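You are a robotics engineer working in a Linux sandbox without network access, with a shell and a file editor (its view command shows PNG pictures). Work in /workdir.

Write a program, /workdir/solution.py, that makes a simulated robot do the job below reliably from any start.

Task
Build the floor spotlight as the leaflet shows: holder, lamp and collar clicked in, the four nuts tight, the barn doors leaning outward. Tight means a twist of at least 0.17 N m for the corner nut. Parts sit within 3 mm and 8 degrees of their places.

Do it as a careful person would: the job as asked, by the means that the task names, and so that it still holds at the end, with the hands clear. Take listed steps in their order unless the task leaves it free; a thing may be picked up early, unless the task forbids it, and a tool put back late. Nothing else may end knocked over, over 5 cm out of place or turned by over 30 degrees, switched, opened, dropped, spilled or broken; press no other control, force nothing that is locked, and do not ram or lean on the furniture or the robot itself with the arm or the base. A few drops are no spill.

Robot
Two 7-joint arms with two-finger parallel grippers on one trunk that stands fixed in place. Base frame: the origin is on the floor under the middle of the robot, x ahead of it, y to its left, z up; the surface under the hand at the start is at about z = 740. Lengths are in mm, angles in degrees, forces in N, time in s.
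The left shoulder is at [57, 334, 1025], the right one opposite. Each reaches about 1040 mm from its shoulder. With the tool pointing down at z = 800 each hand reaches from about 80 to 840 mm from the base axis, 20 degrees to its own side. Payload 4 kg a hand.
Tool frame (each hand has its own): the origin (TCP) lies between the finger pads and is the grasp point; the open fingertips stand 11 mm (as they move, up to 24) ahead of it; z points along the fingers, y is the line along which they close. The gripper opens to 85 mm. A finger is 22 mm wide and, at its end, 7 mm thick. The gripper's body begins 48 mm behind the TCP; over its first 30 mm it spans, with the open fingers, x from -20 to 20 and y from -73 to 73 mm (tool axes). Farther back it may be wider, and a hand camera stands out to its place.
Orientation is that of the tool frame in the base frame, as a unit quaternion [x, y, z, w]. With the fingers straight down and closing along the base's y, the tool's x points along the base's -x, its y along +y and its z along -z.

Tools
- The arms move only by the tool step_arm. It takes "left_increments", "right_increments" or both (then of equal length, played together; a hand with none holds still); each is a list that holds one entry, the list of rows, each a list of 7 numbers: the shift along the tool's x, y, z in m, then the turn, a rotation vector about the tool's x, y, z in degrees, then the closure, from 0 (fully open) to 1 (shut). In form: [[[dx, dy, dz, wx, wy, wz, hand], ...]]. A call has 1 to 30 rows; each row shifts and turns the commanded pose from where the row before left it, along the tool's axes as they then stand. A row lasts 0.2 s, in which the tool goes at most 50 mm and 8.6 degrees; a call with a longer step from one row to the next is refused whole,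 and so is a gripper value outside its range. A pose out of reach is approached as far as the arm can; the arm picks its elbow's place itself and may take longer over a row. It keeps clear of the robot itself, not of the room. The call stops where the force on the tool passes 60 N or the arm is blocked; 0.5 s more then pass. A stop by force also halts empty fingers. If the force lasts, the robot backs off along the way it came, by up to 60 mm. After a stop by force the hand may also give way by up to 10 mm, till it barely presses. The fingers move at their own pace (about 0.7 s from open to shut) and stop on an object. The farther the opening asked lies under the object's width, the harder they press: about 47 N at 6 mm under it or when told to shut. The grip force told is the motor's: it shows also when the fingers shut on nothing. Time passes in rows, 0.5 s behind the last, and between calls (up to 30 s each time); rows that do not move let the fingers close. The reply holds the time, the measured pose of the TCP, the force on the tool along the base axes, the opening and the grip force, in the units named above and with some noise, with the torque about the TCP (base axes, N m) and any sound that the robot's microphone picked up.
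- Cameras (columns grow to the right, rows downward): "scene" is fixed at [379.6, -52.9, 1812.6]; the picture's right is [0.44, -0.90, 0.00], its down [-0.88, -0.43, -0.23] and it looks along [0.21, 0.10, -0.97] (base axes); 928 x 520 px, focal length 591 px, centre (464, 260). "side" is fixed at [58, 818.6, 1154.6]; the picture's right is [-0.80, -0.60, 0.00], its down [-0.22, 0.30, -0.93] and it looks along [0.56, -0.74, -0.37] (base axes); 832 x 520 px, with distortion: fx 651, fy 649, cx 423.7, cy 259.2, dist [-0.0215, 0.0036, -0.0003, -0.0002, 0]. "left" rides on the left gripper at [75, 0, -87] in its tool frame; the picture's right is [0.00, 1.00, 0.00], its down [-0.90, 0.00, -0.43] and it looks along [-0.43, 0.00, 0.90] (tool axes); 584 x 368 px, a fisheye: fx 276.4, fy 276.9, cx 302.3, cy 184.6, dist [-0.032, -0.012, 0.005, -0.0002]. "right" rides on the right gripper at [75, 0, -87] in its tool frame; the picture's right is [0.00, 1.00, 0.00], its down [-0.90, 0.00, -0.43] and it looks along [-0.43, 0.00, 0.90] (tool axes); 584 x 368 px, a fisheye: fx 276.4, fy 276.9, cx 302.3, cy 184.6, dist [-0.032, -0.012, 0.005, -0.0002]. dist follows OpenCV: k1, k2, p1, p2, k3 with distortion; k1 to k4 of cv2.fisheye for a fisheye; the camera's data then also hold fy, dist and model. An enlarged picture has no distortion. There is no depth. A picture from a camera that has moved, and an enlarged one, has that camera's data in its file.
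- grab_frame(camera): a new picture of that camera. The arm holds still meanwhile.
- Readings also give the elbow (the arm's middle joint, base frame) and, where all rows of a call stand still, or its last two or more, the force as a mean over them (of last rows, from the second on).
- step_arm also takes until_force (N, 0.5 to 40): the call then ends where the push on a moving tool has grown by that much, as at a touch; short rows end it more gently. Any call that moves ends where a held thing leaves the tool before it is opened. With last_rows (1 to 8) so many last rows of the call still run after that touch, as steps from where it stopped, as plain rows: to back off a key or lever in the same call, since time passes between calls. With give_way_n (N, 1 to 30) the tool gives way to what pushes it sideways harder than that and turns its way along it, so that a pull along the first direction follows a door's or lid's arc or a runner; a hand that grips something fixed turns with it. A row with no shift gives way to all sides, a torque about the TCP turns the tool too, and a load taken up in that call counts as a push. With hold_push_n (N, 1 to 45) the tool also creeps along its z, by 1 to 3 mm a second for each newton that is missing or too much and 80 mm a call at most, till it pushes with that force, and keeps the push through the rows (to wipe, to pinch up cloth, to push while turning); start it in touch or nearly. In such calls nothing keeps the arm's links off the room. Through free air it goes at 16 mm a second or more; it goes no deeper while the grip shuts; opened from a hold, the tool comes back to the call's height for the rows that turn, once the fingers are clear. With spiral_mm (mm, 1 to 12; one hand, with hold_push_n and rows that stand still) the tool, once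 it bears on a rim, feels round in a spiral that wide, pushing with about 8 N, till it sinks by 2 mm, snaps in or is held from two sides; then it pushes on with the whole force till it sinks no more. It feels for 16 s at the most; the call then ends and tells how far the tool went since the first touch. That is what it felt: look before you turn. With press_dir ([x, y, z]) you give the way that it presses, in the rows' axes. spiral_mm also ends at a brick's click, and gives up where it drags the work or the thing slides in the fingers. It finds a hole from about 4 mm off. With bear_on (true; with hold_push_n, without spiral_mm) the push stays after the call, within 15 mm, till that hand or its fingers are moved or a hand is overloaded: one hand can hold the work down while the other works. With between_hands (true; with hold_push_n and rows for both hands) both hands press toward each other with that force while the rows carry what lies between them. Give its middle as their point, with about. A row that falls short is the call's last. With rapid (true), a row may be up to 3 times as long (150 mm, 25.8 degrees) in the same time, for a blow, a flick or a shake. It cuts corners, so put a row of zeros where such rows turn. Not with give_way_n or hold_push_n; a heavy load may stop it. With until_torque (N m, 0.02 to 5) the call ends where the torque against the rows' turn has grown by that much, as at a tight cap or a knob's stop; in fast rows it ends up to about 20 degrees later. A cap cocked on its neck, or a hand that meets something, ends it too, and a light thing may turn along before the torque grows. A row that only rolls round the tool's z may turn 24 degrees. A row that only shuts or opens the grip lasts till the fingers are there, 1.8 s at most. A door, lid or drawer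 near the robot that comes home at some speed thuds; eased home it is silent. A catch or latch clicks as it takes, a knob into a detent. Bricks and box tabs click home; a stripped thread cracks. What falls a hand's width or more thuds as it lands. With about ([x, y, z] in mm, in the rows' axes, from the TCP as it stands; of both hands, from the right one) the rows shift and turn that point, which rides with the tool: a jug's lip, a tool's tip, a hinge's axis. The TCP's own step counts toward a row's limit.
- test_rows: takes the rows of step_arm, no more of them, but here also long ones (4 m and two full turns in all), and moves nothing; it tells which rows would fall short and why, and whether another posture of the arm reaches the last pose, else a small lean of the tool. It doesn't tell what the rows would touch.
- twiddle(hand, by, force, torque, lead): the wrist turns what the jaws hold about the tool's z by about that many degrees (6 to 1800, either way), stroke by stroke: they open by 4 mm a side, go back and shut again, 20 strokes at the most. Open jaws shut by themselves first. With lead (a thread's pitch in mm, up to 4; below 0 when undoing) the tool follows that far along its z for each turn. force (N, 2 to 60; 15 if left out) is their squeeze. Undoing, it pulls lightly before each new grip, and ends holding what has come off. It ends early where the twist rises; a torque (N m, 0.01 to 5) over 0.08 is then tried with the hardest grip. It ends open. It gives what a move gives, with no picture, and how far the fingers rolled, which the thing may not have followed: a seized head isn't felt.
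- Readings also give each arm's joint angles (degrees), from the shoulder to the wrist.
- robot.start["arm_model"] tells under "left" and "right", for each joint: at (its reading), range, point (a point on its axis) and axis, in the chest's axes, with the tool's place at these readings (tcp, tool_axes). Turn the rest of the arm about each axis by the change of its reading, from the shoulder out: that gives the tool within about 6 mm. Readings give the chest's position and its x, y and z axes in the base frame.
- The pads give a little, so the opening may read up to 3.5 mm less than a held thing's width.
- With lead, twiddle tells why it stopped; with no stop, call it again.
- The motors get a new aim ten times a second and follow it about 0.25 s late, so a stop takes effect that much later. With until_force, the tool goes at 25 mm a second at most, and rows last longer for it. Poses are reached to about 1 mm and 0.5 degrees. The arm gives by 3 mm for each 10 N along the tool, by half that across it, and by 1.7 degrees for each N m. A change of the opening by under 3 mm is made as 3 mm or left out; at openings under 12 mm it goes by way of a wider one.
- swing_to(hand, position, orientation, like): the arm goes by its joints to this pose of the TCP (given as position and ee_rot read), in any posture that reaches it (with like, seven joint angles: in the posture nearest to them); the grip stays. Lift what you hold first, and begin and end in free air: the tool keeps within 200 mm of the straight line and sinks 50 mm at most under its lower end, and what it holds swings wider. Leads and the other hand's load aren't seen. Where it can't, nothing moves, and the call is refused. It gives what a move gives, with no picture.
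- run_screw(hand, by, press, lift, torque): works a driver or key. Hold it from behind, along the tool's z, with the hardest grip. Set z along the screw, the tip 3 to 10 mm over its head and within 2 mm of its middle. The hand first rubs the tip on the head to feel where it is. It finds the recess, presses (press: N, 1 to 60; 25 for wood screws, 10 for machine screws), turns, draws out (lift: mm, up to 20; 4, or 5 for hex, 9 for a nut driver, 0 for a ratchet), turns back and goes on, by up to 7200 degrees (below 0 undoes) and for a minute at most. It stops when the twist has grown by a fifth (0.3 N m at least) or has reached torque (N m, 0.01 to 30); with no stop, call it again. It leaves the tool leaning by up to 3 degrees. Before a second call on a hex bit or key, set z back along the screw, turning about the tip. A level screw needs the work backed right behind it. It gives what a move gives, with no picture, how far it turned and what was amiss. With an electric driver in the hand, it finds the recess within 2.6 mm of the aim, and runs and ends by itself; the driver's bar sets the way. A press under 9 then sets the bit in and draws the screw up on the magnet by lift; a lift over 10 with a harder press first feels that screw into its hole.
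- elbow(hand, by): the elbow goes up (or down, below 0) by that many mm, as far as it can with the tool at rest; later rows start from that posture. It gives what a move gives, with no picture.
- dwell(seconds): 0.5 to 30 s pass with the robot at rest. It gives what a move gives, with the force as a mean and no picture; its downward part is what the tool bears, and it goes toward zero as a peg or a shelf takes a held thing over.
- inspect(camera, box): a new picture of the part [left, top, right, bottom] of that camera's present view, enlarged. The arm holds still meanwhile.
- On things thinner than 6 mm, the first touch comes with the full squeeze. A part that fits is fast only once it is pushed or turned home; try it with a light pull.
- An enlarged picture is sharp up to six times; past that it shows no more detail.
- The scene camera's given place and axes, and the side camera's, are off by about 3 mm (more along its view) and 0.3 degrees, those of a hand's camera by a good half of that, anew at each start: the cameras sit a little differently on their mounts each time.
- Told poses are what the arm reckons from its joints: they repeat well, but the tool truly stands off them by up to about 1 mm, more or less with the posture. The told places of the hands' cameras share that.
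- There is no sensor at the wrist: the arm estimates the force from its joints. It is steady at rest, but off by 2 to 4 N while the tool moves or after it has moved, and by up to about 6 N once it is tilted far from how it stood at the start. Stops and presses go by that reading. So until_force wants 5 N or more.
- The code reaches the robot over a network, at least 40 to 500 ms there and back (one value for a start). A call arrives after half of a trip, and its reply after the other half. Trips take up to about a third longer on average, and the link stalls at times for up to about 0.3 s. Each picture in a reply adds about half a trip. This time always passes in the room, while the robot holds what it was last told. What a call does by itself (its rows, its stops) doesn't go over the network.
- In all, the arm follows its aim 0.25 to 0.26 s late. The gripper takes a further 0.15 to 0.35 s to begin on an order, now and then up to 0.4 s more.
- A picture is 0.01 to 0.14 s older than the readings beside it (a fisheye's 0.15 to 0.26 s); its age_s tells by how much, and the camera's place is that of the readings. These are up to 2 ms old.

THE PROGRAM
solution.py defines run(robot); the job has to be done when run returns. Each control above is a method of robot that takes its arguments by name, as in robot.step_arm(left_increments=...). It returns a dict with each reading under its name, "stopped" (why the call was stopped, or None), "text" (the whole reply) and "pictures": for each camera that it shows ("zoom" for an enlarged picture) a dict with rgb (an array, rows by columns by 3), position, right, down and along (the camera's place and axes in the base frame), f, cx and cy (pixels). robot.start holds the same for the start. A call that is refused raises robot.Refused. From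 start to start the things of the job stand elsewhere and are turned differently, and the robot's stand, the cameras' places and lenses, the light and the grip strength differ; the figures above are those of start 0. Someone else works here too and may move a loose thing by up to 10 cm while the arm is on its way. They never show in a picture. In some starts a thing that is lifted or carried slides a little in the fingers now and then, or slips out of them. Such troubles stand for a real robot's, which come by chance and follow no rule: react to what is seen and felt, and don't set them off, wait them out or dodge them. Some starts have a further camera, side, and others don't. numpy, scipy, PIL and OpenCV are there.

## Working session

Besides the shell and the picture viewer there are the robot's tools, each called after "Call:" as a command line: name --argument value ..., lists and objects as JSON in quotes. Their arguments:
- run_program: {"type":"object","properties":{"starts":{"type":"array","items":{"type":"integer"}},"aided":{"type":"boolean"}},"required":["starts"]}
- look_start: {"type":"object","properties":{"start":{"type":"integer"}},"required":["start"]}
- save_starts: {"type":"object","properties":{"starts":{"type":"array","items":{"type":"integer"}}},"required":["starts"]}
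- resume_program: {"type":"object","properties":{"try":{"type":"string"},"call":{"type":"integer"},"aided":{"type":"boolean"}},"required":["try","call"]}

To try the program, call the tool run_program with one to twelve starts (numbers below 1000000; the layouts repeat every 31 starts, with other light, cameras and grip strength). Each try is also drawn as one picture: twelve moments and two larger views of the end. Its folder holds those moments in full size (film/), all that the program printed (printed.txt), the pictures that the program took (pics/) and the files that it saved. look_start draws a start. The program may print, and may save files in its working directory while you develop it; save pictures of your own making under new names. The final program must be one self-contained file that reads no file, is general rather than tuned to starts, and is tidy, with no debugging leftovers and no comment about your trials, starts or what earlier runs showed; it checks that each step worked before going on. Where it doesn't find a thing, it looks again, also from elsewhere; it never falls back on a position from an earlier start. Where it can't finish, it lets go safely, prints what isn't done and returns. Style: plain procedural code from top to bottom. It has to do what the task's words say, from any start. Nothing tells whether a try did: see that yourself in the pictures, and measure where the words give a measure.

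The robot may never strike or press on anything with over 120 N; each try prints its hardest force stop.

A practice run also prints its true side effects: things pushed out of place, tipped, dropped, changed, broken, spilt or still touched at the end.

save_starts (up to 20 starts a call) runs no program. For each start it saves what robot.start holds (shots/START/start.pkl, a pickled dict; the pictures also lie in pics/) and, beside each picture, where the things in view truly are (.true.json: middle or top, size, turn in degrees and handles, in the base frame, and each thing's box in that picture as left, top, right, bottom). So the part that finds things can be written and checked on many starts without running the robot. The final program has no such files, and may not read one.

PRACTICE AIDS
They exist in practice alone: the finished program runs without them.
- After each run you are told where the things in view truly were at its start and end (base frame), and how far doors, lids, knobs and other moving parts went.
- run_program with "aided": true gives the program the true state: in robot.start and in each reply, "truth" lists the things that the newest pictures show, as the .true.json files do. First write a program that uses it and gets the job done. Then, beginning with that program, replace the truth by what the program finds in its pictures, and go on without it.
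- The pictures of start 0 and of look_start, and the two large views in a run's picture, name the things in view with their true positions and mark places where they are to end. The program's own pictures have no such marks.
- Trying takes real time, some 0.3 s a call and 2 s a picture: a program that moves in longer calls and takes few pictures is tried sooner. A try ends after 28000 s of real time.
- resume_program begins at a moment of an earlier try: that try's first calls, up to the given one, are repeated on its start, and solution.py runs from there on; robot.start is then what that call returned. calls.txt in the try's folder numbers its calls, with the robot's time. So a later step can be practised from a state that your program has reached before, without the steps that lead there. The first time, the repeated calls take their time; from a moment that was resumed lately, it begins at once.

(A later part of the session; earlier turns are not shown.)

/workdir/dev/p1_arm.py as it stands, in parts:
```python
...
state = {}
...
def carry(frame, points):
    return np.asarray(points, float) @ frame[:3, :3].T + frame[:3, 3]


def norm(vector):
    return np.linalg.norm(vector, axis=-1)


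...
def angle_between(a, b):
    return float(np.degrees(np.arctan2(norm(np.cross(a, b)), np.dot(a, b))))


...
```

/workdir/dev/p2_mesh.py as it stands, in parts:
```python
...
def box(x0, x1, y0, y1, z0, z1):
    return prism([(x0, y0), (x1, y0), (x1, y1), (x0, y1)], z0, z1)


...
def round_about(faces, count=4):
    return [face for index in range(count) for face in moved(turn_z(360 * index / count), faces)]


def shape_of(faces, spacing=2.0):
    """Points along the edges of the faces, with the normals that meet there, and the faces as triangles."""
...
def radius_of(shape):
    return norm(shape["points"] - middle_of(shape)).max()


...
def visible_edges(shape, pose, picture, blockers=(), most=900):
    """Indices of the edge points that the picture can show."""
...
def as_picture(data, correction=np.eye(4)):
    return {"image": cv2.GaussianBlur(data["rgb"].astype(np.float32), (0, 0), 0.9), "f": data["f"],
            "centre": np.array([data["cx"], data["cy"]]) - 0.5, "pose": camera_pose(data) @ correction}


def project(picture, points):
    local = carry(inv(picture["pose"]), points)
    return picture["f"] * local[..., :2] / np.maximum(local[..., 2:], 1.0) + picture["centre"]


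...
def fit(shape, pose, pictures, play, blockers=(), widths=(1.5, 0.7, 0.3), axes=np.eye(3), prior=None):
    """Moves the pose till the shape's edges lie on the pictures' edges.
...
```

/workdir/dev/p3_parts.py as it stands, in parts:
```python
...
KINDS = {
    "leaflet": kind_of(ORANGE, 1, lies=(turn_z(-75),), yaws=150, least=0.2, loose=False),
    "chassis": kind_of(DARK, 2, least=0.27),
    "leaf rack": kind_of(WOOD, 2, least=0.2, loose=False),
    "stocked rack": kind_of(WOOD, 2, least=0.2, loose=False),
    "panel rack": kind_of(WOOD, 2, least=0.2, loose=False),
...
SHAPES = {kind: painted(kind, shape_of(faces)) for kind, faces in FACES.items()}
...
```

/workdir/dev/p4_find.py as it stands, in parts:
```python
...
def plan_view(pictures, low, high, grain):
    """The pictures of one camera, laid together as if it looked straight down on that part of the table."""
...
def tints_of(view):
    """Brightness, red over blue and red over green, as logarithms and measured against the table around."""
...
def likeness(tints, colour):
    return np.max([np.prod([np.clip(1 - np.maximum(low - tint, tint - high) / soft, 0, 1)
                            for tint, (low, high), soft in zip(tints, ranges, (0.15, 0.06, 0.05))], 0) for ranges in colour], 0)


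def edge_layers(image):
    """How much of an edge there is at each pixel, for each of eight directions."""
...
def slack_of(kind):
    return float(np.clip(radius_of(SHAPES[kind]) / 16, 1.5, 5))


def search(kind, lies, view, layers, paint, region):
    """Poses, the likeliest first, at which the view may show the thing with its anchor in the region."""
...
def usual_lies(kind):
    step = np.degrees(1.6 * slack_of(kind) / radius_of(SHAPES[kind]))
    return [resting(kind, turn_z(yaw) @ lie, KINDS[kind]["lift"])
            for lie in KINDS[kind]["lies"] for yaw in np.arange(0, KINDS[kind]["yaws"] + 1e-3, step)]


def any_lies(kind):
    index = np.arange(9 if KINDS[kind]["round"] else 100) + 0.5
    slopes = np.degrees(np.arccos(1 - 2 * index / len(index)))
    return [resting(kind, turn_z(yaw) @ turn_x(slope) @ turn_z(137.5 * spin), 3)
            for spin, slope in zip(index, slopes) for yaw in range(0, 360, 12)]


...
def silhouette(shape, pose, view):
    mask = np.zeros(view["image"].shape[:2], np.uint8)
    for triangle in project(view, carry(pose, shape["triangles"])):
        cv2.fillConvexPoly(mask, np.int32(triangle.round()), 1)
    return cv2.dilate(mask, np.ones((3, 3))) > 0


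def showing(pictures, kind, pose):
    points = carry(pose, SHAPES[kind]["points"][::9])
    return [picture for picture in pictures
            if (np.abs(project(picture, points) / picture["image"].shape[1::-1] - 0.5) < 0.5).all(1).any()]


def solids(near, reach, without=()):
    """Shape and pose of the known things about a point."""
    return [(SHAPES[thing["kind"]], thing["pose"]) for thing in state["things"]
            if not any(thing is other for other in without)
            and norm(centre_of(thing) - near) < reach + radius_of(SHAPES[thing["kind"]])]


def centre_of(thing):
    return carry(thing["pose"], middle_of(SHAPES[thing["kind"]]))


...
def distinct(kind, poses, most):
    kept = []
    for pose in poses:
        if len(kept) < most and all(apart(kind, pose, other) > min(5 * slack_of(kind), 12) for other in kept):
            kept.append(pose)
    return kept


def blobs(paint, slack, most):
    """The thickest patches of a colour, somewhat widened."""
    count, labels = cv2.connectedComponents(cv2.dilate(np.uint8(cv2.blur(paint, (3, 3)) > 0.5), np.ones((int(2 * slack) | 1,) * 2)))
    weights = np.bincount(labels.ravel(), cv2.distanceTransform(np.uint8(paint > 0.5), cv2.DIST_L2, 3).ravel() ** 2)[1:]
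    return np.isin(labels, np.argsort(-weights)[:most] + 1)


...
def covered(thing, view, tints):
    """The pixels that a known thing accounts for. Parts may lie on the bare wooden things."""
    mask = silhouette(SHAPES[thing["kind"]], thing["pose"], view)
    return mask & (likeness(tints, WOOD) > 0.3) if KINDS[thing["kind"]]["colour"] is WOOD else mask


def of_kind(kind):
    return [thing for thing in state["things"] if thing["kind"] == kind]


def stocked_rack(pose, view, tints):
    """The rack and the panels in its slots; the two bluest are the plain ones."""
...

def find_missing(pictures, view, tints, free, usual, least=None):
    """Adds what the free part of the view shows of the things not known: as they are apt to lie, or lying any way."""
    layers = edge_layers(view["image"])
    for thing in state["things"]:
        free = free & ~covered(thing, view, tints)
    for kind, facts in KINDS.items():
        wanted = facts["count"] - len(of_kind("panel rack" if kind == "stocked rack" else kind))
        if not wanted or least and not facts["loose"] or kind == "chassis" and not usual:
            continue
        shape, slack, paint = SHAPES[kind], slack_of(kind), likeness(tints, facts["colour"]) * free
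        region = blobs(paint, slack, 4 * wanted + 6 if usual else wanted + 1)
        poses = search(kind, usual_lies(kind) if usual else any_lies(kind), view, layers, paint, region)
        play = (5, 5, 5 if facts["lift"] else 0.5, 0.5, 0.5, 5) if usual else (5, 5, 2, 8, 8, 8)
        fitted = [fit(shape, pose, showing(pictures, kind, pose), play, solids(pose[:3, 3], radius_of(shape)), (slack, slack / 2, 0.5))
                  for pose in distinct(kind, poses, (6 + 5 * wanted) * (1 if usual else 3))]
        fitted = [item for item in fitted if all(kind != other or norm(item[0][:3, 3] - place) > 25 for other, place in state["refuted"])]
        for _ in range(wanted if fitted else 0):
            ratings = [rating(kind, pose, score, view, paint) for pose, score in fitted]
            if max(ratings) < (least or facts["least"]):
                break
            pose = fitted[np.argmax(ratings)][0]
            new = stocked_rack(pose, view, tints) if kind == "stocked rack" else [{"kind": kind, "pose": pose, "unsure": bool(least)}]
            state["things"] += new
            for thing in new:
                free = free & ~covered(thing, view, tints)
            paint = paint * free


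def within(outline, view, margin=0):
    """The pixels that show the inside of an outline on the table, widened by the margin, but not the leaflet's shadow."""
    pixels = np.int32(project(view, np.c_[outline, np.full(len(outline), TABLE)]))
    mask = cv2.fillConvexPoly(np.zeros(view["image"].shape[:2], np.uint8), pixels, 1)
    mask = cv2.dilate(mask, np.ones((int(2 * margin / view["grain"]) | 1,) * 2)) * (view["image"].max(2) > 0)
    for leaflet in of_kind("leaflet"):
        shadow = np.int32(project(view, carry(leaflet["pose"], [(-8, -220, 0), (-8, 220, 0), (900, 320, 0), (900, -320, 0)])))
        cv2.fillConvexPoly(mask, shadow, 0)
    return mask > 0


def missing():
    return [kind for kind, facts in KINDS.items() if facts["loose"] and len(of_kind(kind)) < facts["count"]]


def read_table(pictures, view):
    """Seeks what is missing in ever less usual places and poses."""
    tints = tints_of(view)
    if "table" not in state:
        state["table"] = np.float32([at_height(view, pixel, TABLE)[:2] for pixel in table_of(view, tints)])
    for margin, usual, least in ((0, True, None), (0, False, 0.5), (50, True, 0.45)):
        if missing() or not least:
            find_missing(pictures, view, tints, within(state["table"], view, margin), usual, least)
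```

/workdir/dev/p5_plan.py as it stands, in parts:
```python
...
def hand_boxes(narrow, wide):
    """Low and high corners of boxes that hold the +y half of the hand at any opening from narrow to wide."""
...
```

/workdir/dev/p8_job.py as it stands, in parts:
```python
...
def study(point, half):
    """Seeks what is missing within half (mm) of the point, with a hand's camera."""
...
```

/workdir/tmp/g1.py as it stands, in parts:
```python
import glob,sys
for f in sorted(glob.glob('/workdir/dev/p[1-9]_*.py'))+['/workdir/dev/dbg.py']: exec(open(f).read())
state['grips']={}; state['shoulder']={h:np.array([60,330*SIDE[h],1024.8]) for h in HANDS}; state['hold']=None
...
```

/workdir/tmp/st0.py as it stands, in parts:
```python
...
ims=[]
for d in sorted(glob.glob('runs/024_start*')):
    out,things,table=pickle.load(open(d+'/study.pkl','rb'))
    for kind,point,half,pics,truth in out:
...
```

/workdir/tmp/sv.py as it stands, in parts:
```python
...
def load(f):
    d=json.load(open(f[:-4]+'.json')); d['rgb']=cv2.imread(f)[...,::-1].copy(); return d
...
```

View /workdir/tmp/m.png

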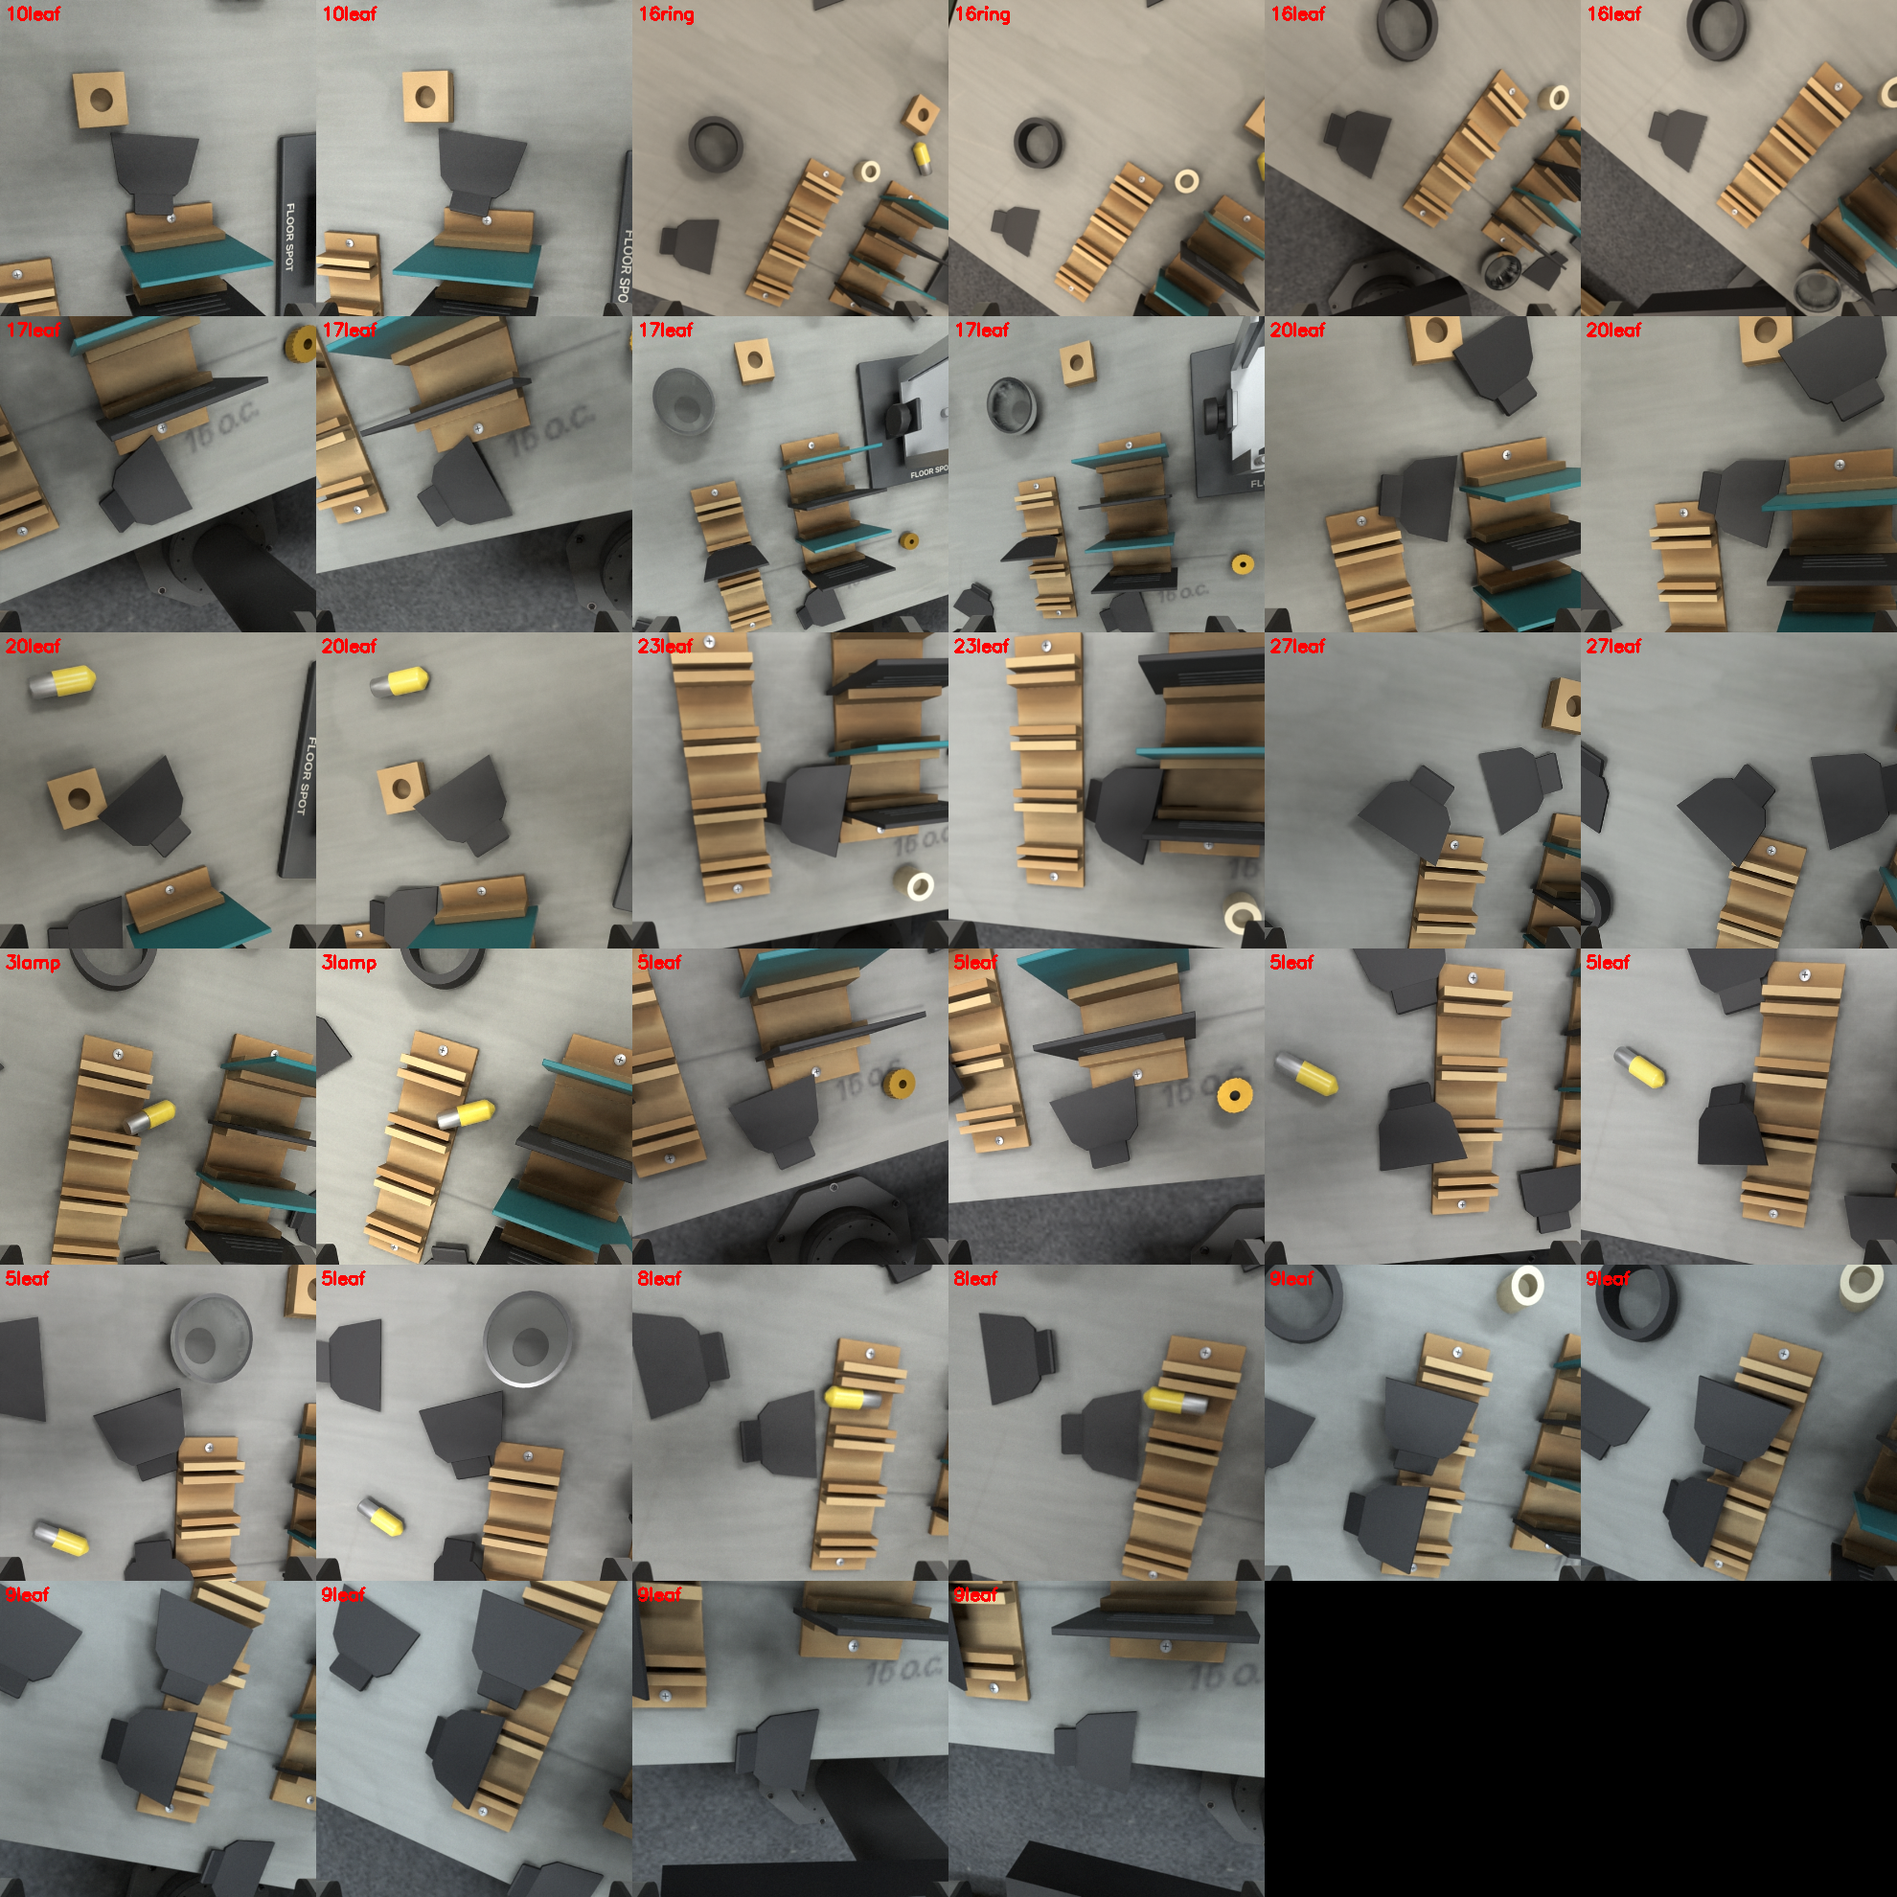

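```bash
cd /workdir && cat dev/dbg.py; python3 - <<'E'
import re
s=open('dev/p4_find.py').read()
old=s[s.index('def find_missing'):s.index('def within')]
new='''def candidates(kind, poses, pictures, second, usual):
    """The poses fitted to the pictures, with their scores. A second picture, from elsewhere, tells height and tilt as well."""
    shape, slack, fitted = SHAPES[kind], slack_of(kind), []
    play = (5, 5, 5 if KINDS[kind]["lift"] else 0.5, 0.5, 0.5, 5) if usual else (5, 5, 8 if second else 2, 8, 8, 8)
    for pose in poses:
        blockers = solids(pose[:3, 3], radius_of(shape)) if usual or not second else []
        pose, score = fit(shape, pose, showing(pictures, kind, pose), play, blockers, (slack, slack / 2, 0.5))
        if second:
            blockers = solids(pose[:3, 3], radius_of(shape))
            if usual:
                fitted.append(fit(shape, pose, pictures + second, play, blockers, (0.5,)))
            pose = fit(shape, pose, pictures + second, (5, 5, 10, 12, 12, 12), (), (2.5, 1.5, 1))[0]
            pose, score = fit(shape, pose, pictures + second, (2, 2, 2, 4, 4, 4), blockers, (0.7, 0.4))
            score -= 0.03
        fitted.append((pose, score))
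    return [item for item in fitted if all(kind != other or norm(item[0][:3, 3] - place) > 25 for other, place in state["refuted"])]


def find_missing(pictures, second, view, tints, free, usual, least):
    """Adds what the free part of the view shows of the things not known: as they are apt to lie, or lying any way."""
    layers = edge_layers(view["image"])
    for thing in state["things"]:
        free = free & ~covered(thing, view, tints)
    for kind, facts in KINDS.items():
        wanted = facts["count"] - len(of_kind("panel rack" if kind == "stocked rack" else kind))
        if not wanted or least and not facts["loose"] or kind == "chassis" and not usual:
            continue
        paint = likeness(tints, facts["colour"]) * free
        region = blobs(paint, slack_of(kind), 4 * wanted + 6 if usual else wanted + 1)
        poses = search(kind, usual_lies(kind) if usual else any_lies(kind), view, layers, paint, region)
        fitted = candidates(kind, distinct(kind, poses, (6 + 5 * wanted) * (1 if usual else 3)), pictures, second, usual)
        for _ in range(wanted if fitted else 0):
            ratings = [rating(kind, pose, score, view, paint) for pose, score in fitted]
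            if max(ratings) < (least or facts["least"]):
                break
            pose = fitted[np.argmax(ratings)][0]
            new = stocked_rack(pose, view, tints) if kind == "stocked rack" else [{"kind": kind, "pose": pose, "unsure": bool(least and not second)}]
            state["things"] += new
            for thing in new:
                free = free & ~covered(thing, view, tints)
            paint = paint * free


'''
s=s.replace(old,new).replace("find_missing(pictures, view, tints, within(","find_missing(pictures, [], view, tints, within(")
s+='''

def read_close_up(pictures, views):
    """Seeks what is missing in two pictures of one place, taking what is clear before what is doubtful."""
    for usual, least in ((True, 0.66), (False, 0.66), (False, 0.5), (True, 0.45)):
        for picture, second, view in zip(pictures, pictures[::-1], views):
            if missing():
                find_missing([picture], [second], view, tints_of(view), within(state["table"], view, 50), usual, least)
'''
open('dev/p4_find.py','w').write(s)
E
cat > tmp/st1.py <<'E'
import glob,sys
for f in sorted(glob.glob('/workdir/dev/p[1-9]_*.py'))+['/workdir/dev/dbg.py']: exec(open(f).read())
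_rating=rating; best=[]
def rating(kind,pose,score,view,paint):
    r=_rating(kind,pose,score,view,paint); best.append((r,score,kind)); return r
_fm=find_missing
def find_missing(*a):
    best.clear(); t0=time.time(); _fm(*a); print('    ',a[-2:],[(k,'%.2f %.2f'%max(b for b in best if b[2]==k)[:2]) for k in {b[2] for b in best}],'%.1fs'%(time.time()-t0))
ims=[]
for d in sorted(glob.glob('runs/024_start*')):
    if sys.argv[1:] and d[14:] not in sys.argv[1:]: continue
    out,things,table=pickle.load(open(d+'/study.pkl','rb'))
    for kind,point,half,pics,truth in out:
        state.update(table=table,refuted=[],things=[t for t in things if not (t['kind']==kind and half==100 and norm(centre_of(t)[:2]-point[:2])<5 or d[14:]=='8' and t['kind']=='lamp')])
        n=len(state['things']); pictures=[as_picture(p[0],p[1]) for p in pics]; views=[]
        print(d,kind,point.round(),missing())
        for picture,p in zip(pictures,pics):
            view=plan_view([picture],point[:2]-half,point[:2]+half,1.0)
            faces=[face for corners in hand_boxes(85,85)[:4] for face in box(*corners.T.ravel())]
            view['image'][silhouette(shape_of(round_about(faces,2),50),p[2],view)]=0; views.append(view)
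        read_close_up(pictures,views)
        for t in state['things'][n:]:
            c=centre_of(t); x=min(truth,key=lambda x:norm(np.subtract(x.get('centre',(0,0,0)),c)))
            print('  ->',t['kind'],c.round(1),'tilt %.0f'%angle_between(t['pose'][:3,2],Z),'true',x['name'],x['centre'],x.get('tilt'))
        for picture in pictures:
            im=np.ascontiguousarray(picture['image'][...,::-1].astype(np.uint8))
            for t in state['things'][n:]:
                sh=SHAPES[t['kind']]
                for u in project(picture,carry(t['pose'],sh['points'][visible_edges(sh,t['pose'],picture)])): cv2.circle(im,(int(u[0]),int(u[1])),1,(0,0,255),-1)
            ims.append(cv2.resize(im,(300,300),interpolation=cv2.INTER_AREA))
while len(ims)%6: ims.append(ims[0]*0)
cv2.imwrite('tmp/m.png',np.vstack([np.hstack(ims[i:i+6]) for i in range(0,len(ims),6)]))
E
export OMP_NUM_THREADS=1 OPENBLAS_NUM_THREADS=1; time python3 tmp/st1.py
```

```text
import pickle, time, os
np.set_printoptions(precision=2,suppress=True,linewidth=220)
def boot(robot):
    state.update(robot=robot, readings=dict(robot.start))
    state['shoulder']={h:np.array(robot.start['chest position'])+(60,330*SIDE[h],0) for h in HANDS}
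    state['aim']={h:tool(h) for h in HANDS}
    state['closure']={h:float(np.clip(1-reading(h,'grip_width')/85,0,1)) for h in HANDS}
def err(h,T):
    t=tool(h); return np.r_[t[:3,3]-T[:3,3],turn_vector(t@inv(T))]
runs/024_start10 leaf [665. 336. 750.] ['leaf']
     (True, 0.66) [('leaf', '0.74 0.75')] 0.6s
  -> leaf [666.2 334.7 744.9] tilt 115 true barn door leaf [666.0, 336.0, 746.0] 116
runs/024_start16 ring [209. 721. 740.] ['leaf']
     (True, 0.66) [('leaf', '0.77 0.77')] 0.5s
  -> leaf [ 72.1 708.8 742.7] tilt 116 true barn door leaf [72.0, 709.0, 744.0] 114
runs/024_start16 leaf [132. 639. 740.] ['leaf']
     (True, 0.66) [('leaf', '0.75 0.75')] 0.6s
  -> leaf [ 72.1 708.7 743.8] tilt 114 true barn door leaf [72.0, 709.0, 744.0] 114
runs/024_start17 leaf [389. 302. 750.] ['leaf']
     (True, 0.66) [('leaf', '0.71 0.73')] 0.6s
     (True, 0.66) [('leaf', '0.33 0.36')] 0.5s
     (False, 0.66) [('leaf', '0.26 0.28')] 2.6s
     (False, 0.66) [('leaf', '0.24 0.24')] 2.5s
     (False, 0.5) [('leaf', '0.26 0.28')] 2.8s
     (False, 0.5) [('leaf', '0.24 0.24')] 2.9s
     (True, 0.45) [('leaf', '0.33 0.34')] 0.6s
     (True, 0.45) [('leaf', '0.33 0.36')] 0.6s
  -> leaf [386.6 313.5 746.1] tilt 111 true barn door leaf [386.0, 313.0, 746.0] 111
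runs/024_start17 leaf [529. 354. 740.] ['leaf']
     (True, 0.66) [('leaf', '0.37 0.46')] 0.6s
     (True, 0.66) [('leaf', '0.28 0.43')] 0.6s
     (False, 0.66) [('leaf', '0.70 0.79')] 2.3s
  -> leaf [469.  425.2 771.8] tilt 2 true barn door leaf [469.0, 424.0, 774.0] 2
runs/024_start20 leaf [607. 174. 750.] ['leaf']
     (True, 0.66) [('leaf', '0.77 0.77')] 0.6s
  -> leaf [604.1 179.3 743.7] tilt 81 true barn door leaf [603.0, 179.0, 745.0] 79
runs/024_start20 leaf [675.  84. 750.] ['leaf']
     (True, 0.66) [('leaf', '0.70 0.71')] 0.6s
  -> leaf [671.   89.1 749.3] tilt 104 true barn door leaf [670.0, 88.0, 749.0] 104
runs/024_start23 leaf [542. 243. 750.] ['leaf']
     (True, 0.66) [('leaf', '0.66 0.71')] 0.6s
  -> leaf [539.7 233.5 752.6] tilt 52 true barn door leaf [539.0, 234.0, 753.0] 51
runs/024_start27 leaf [485. 522. 750.] ['leaf']
     (True, 0.66) [('leaf', '0.67 0.68')] 0.5s
  -> leaf [483.7 522.9 750.8] tilt 96 true barn door leaf [484.0, 524.0, 751.0] 96
runs/024_start3 lamp [390. 654. 750.] ['lamp']
     (True, 0.66) [('lamp', '0.64 0.71')] 0.4s
     (True, 0.66) [('lamp', '0.65 0.72')] 0.5s
     (False, 0.66) [('lamp', '0.66 0.71')] 1.0s
     (False, 0.66) [('lamp', '0.67 0.71')] 1.1s
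  -> lamp [392.2 660.9 752.3] tilt 108 true lamp capsule [394.0, 660.0, 752.0] 107
runs/024_start5 leaf [535. 232. 750.] ['leaf']
     (True, 0.66) [('leaf', '0.67 0.70')] 0.6s
  -> leaf [531.1 234.8 747.1] tilt 107 true barn door leaf [532.0, 235.0, 747.0] 106
runs/024_start5 leaf [600. 359. 750.] ['leaf']
     (True, 0.66) [('leaf', '0.57 0.58')] 0.5s
     (True, 0.66) [('leaf', '0.55 0.59')] 0.6s
     (False, 0.66) [('leaf', '0.60 0.62')] 2.4s
     (False, 0.66) [('leaf', '0.59 0.61')] 2.8s
     (False, 0.5) [('leaf', '0.60 0.62')] 2.4s
  -> leaf [597.4 362.1 752.1] tilt 66 true barn door leaf [599.0, 363.0, 752.0] 67
runs/024_start5 leaf [708. 364. 750.] ['leaf']
     (True, 0.66) [('leaf', '0.75 0.75')] 0.6s
  -> leaf [706.6 369.  742.1] tilt 73 true barn door leaf [708.0, 369.0, 743.0] 73
runs/024_start8 leaf [542. 434. 750.] ['leaf', 'lamp']
     (True, 0.66) [('lamp', '0.41 0.64'), ('leaf', '0.74 0.75')] 0.9s
     (True, 0.66) [('lamp', '0.43 0.64')] 0.4s
     (False, 0.66) [('lamp', '0.44 0.63')] 1.0s
     (False, 0.66) [('lamp', '0.42 0.63')] 0.9s
     (False, 0.5) [('lamp', '0.44 0.63')] 1.0s
     (False, 0.5) [('lamp', '0.42 0.63')] 0.9s
     (True, 0.45) [('lamp', '0.41 0.64')] 0.4s
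     (True, 0.45) [('lamp', '0.43 0.64')] 0.4s
  -> leaf [543.2 440.  744.2] tilt 115 true barn door leaf [543.0, 439.0, 744.0] 114
runs/024_start9 leaf [464. 479. 750.] ['leaf']
     (True, 0.66) [('leaf', '0.63 0.64')] 0.5s
     (True, 0.66) [('leaf', '0.63 0.64')] 0.6s
     (False, 0.66) [('leaf', '0.63 0.65')] 2.4s
     (False, 0.66) [('leaf', '0.63 0.65')] 2.7s
     (False, 0.5) [('leaf', '0.63 0.65')] 2.4s
  -> leaf [470.5 482.7 759. ] tilt 65 true barn door leaf [470.0, 483.0, 759.0] 67
runs/024_start9 leaf [398. 480. 750.] ['leaf']
     (True, 0.66) [('leaf', '0.66 0.71')] 0.6s
  -> leaf [399.7 491.5 754.3] tilt 45 true barn door leaf [399.0, 493.0, 755.0] 44
runs/024_start9 leaf [329. 368. 750.] ['leaf']
     (True, 0.66) [('leaf', '0.50 0.70')] 0.6s
     (True, 0.66) [('leaf', '0.69 0.70')] 0.5s
  -> leaf [329.8 378.7 744.2] tilt 114 true barn door leaf [329.0, 380.0, 744.0] 114
real	0m51.270s
user	0m53.524s
sys	0m2.697s
```

```bash
cd /workdir && python3 - <<'E'
s=open('dev/p4_find.py').read()
s=s.replace("((True, 0.66), (False, 0.66), (False, 0.5), (True, 0.45))","((True, 0.62), (False, 0.55), (True, 0.4), (False, 0.4))")
open('dev/p4_find.py','w').write(s)
s=open('tmp/st1.py').read()
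s=s.replace("if not (t['kind']==kind and half==100 and norm(centre_of(t)[:2]-point[:2])<5 or d[14:]=='8' and t['kind']=='lamp')","if not KINDS[t['kind']]['loose'] or 'panel' in t['kind'] or t['kind']=='chassis'")
s=s.replace("print('    ',a[-2:],[(k,'%.2f %.2f'%max(b for b in best if b[2]==k)[:2]) for k in {b[2] for b in best}],'%.1fs'%(time.time()-t0))","l=[(k,'%.2f %.2f'%max(b for b in best if b[2]==k)[:2]) for k in {b[2] for b in best if b[0]>.3}]; l and print('    ',a[-2:],l)").replace(",missing())",")")
open('tmp/st2.py','w').write(s)
E
export OMP_NUM_THREADS=1 OPENBLAS_NUM_THREADS=1; time (python3 tmp/st2.py 16 17 23 > tmp/a.txt & python3 tmp/st2.py 5 3 20 > tmp/b.txt; wait); cat tmp/a.txt tmp/b.txt
```

```text
runs/024_start16 ring [209. 721. 740.]
     (True, 0.62) [('leaf', '0.77 0.77'), ('ring', '0.79 0.79'), ('holder', '0.62 0.82')]
     (False, 0.55) [('nut', '0.33 0.43')]
     (False, 0.55) [('nut', '0.42 0.47')]
     (False, 0.4) [('nut', '0.33 0.43')]
     (False, 0.4) [('nut', '0.42 0.47')]
  -> ring [149.6 791.8 749.9] tilt 0 true spill ring [149.0, 791.0, 750.0] 0
  -> leaf [ 72.1 708.8 742.7] tilt 116 true barn door leaf [72.0, 709.0, 744.0] 114
  -> holder [300.6 697.2 751.7] tilt 0 true lamp holder [300.0, 697.0, 752.0] 0
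  -> nut [247.  723.8 739.2] tilt 92 true lamp holder [300.0, 697.0, 752.0] 0
runs/024_start16 leaf [132. 639. 740.]
     (True, 0.62) [('reflector', '0.35 0.53'), ('leaf', '0.75 0.75'), ('ring', '0.86 0.86')]
     (True, 0.62) [('leaf', '0.33 0.33')]
     (False, 0.55) [('reflector', '0.33 0.36'), ('mount', '0.35 0.38'), ('collar', '0.44 0.44')]
     (False, 0.55) [('reflector', '0.35 0.35'), ('mount', '0.31 0.31'), ('leaf', '0.35 0.36'), ('collar', '0.45 0.45')]
     (True, 0.4) [('reflector', '0.35 0.53'), ('leaf', '0.34 0.34')]
     (True, 0.4) [('leaf', '0.33 0.33')]
     (False, 0.4) [('reflector', '0.32 0.35'), ('collar', '0.44 0.44')]
     (False, 0.4) [('reflector', '0.35 0.38'), ('leaf', '0.30 0.33')]
  -> ring [149.6 792.  750.1] tilt 0 true spill ring [149.0, 791.0, 750.0] 0
  -> leaf [ 72.1 708.7 743.8] tilt 114 true barn door leaf [72.0, 709.0, 744.0] 114
  -> collar [ 73.8 581.  771.5] tilt 104 true barn door leaf [72.0, 709.0, 744.0] 114
runs/024_start17 leaf [389. 302. 750.]
     (True, 0.62) [('leaf', '0.71 0.73')]
     (True, 0.62) [('leaf', '0.33 0.36')]
     (False, 0.55) [('mount', '0.35 0.36'), ('collar', '0.41 0.45')]
     (False, 0.55) [('reflector', '0.34 0.34'), ('collar', '0.42 0.45')]
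     (True, 0.4) [('leaf', '0.33 0.34')]
     (True, 0.4) [('leaf', '0.33 0.36')]
     (False, 0.4) [('mount', '0.33 0.48'), ('collar', '0.41 0.45')]
     (False, 0.4) [('reflector', '0.31 0.35'), ('leaf', '0.32 0.36')]
  -> leaf [386.6 313.5 746.1] tilt 111 true barn door leaf [386.0, 313.0, 746.0] 111
  -> collar [347.1 304.2 781.9] tilt 109 true barn door leaf [386.0, 313.0, 746.0] 111
runs/024_start17 leaf [529. 354. 740.]
     (True, 0.62) [('reflector', '0.68 0.68'), ('leaf', '0.54 0.56'), ('ring', '0.41 0.42')]
     (True, 0.62) [('leaf', '0.61 0.62')]
     (False, 0.55) [('leaf', '0.70 0.79')]
     (False, 0.55) [('leaf', '0.35 0.40')]
     (True, 0.4) [('leaf', '0.61 0.62')]
     (False, 0.4) [('leaf', '0.31 0.36')]
  -> reflector [620.4 464.3 754.8] tilt 0 true reflector [621.0, 463.0, 755.0] 0
  -> leaf [469.  425.2 771.8] tilt 2 true barn door leaf [469.0, 424.0, 774.0] 2
  -> leaf [385.9 313.2 745.1] tilt 110 true barn door leaf [386.0, 313.0, 746.0] 111
runs/024_start23 leaf [542. 243. 750.]
     (True, 0.62) [('leaf', '0.66 0.71'), ('holder', '0.58 0.71')]
     (True, 0.62) [('holder', '0.42 0.71')]
     (False, 0.55) [('nut', '0.39 0.63'), ('holder', '0.56 0.69')]
     (False, 0.55) [('nut', '0.47 0.58'), ('collar', '0.30 0.37'), ('lamp', '0.32 0.45')]
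     (False, 0.4) [('nut', '0.39 0.63')]
     (False, 0.4) [('nut', '0.47 0.58'), ('collar', '0.30 0.37'), ('lamp', '0.32 0.45')]
  -> leaf [539.7 233.5 752.6] tilt 52 true barn door leaf [539.0, 234.0, 753.0] 51
  -> holder [455.1 154.3 752.3] tilt 0 true lamp holder [454.0, 154.0, 752.0] 0
  -> nut [595.6 288.8 755.9] tilt 93 true barn door leaf [539.0, 234.0, 753.0] 51
runs/024_start20 leaf [607. 174. 750.]
     (True, 0.62) [('leaf', '0.77 0.77')]
     (False, 0.55) [('leaf', '0.35 0.41')]
     (False, 0.4) [('leaf', '0.35 0.41')]
  -> leaf [604.1 179.3 743.7] tilt 81 true barn door leaf [603.0, 179.0, 745.0] 79
  -> leaf [670.9  89.3 749.4] tilt 104 true barn door leaf [670.0, 88.0, 749.0] 104
runs/024_start20 leaf [675.  84. 750.]
     (True, 0.62) [('lamp', '0.32 0.34'), ('leaf', '0.70 0.71')]
     (True, 0.62) [('leaf', '0.62 0.72')]
     (False, 0.55) [('lamp', '0.64 0.65')]
     (False, 0.55) [('nut', '0.34 0.50'), ('leaf', '0.34 0.40')]
     (False, 0.4) [('nut', '0.34 0.50'), ('leaf', '0.34 0.40')]
  -> leaf [671.   89.1 749.3] tilt 104 true barn door leaf [670.0, 88.0, 749.0] 104
  -> leaf [604.  179.4 743.4] tilt 81 true barn door leaf [603.0, 179.0, 745.0] 79
  -> lamp [776.5 109.1 747.9] tilt 91 true lamp capsule [776.0, 108.0, 747.0] 90
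runs/024_start3 lamp [390. 654. 750.]
     (True, 0.62) [('lamp', '0.64 0.71'), ('reflector', '0.33 0.47'), ('ring', '0.57 0.83')]
     (True, 0.62) [('ring', '0.63 0.83')]
     (False, 0.55) [('nut', '0.39 0.48'), ('leaf', '0.33 0.46')]
     (False, 0.55) [('nut', '0.36 0.41'), ('leaf', '0.44 0.55'), ('reflector', '0.34 0.67')]
     (False, 0.4) [('nut', '0.39 0.48'), ('leaf', '0.33 0.46')]
     (False, 0.4) [('nut', '0.36 0.41'), ('leaf', '0.44 0.55'), ('reflector', '0.34 0.67')]
  -> lamp [392.2 660.9 752.3] tilt 108 true lamp capsule [394.0, 660.0, 752.0] 107
  -> ring [458.7 754.4 751.7] tilt 2 true spill ring [460.0, 754.0, 750.0] 0
  -> leaf [306.1 583.7 766. ] tilt 24 true barn door leaf [287.0, 570.0, 744.0] 114
runs/024_start5 leaf [535. 232. 750.]
     (True, 0.62) [('nut', '0.66 0.67'), ('leaf', '0.67 0.70')]
     (True, 0.62) [('leaf', '0.31 0.38')]
     (False, 0.55) [('holder', '0.35 0.36'), ('leaf', '0.34 0.54'), ('reflector', '0.41 0.45'), ('collar', '0.43 0.44')]
     (False, 0.55) [('reflector', '0.33 0.42'), ('collar', '0.37 0.45')]
     (True, 0.4) [('leaf', '0.31 0.38')]
     (False, 0.4) [('holder', '0.35 0.36'), ('leaf', '0.35 0.52'), ('reflector', '0.37 0.42'), ('collar', '0.43 0.44')]
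  -> leaf [531.1 234.8 747.1] tilt 107 true barn door leaf [532.0, 235.0, 747.0] 106
  -> nut [539.5 138.4 748.5] tilt 5 true louvred panel [584.0, 202.0, 786.0] 0
  -> collar [484.2 261.6 787.6] tilt 109 true barn door leaf [532.0, 235.0, 747.0] 106
runs/024_start5 leaf [600. 359. 750.]
     (True, 0.62) [('lamp', '0.65 0.65'), ('leaf', '0.57 0.58')]
     (True, 0.62) [('leaf', '0.55 0.59')]
     (False, 0.55) [('nut', '0.38 0.44'), ('leaf', '0.60 0.62')]
     (False, 0.55) [('reflector', '0.30 0.31'), ('collar', '0.33 0.39')]
     (True, 0.4) [('leaf', '0.60 0.65')]
     (False, 0.4) [('nut', '0.38 0.44')]
     (False, 0.4) [('reflector', '0.30 0.31'), ('collar', '0.33 0.39')]
  -> lamp [632.  436.6 747.8] tilt 90 true lamp capsule [633.0, 438.0, 747.0] 90
  -> leaf [597.4 362.1 752.1] tilt 66 true barn door leaf [599.0, 363.0, 752.0] 67
  -> leaf [705.5 369.2 748.4] tilt 107 true barn door leaf [708.0, 369.0, 743.0] 73
runs/024_start5 leaf [708. 364. 750.]
     (True, 0.62) [('lamp', '0.62 0.64'), ('leaf', '0.75 0.75'), ('reflector', '0.59 0.66')]
     (True, 0.62) [('reflector', '0.65 0.66')]
     (False, 0.55) [('leaf', '0.79 0.79'), ('collar', '0.43 0.43')]
  -> leaf [706.6 369.  742.1] tilt 73 true barn door leaf [708.0, 369.0, 743.0] 73
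  -> lamp [632.7 437.1 747.8] tilt 90 true lamp capsule [633.0, 438.0, 747.0] 90
  -> reflector [774.7 330.  754.9] tilt 0 true reflector [777.0, 330.0, 755.0] 0
  -> leaf [753.5 472.5 743.7] tilt 111 true barn door leaf [755.0, 474.0, 744.0] 114
real	6m59.991s
user	13m24.517s
sys	0m0.950s
```

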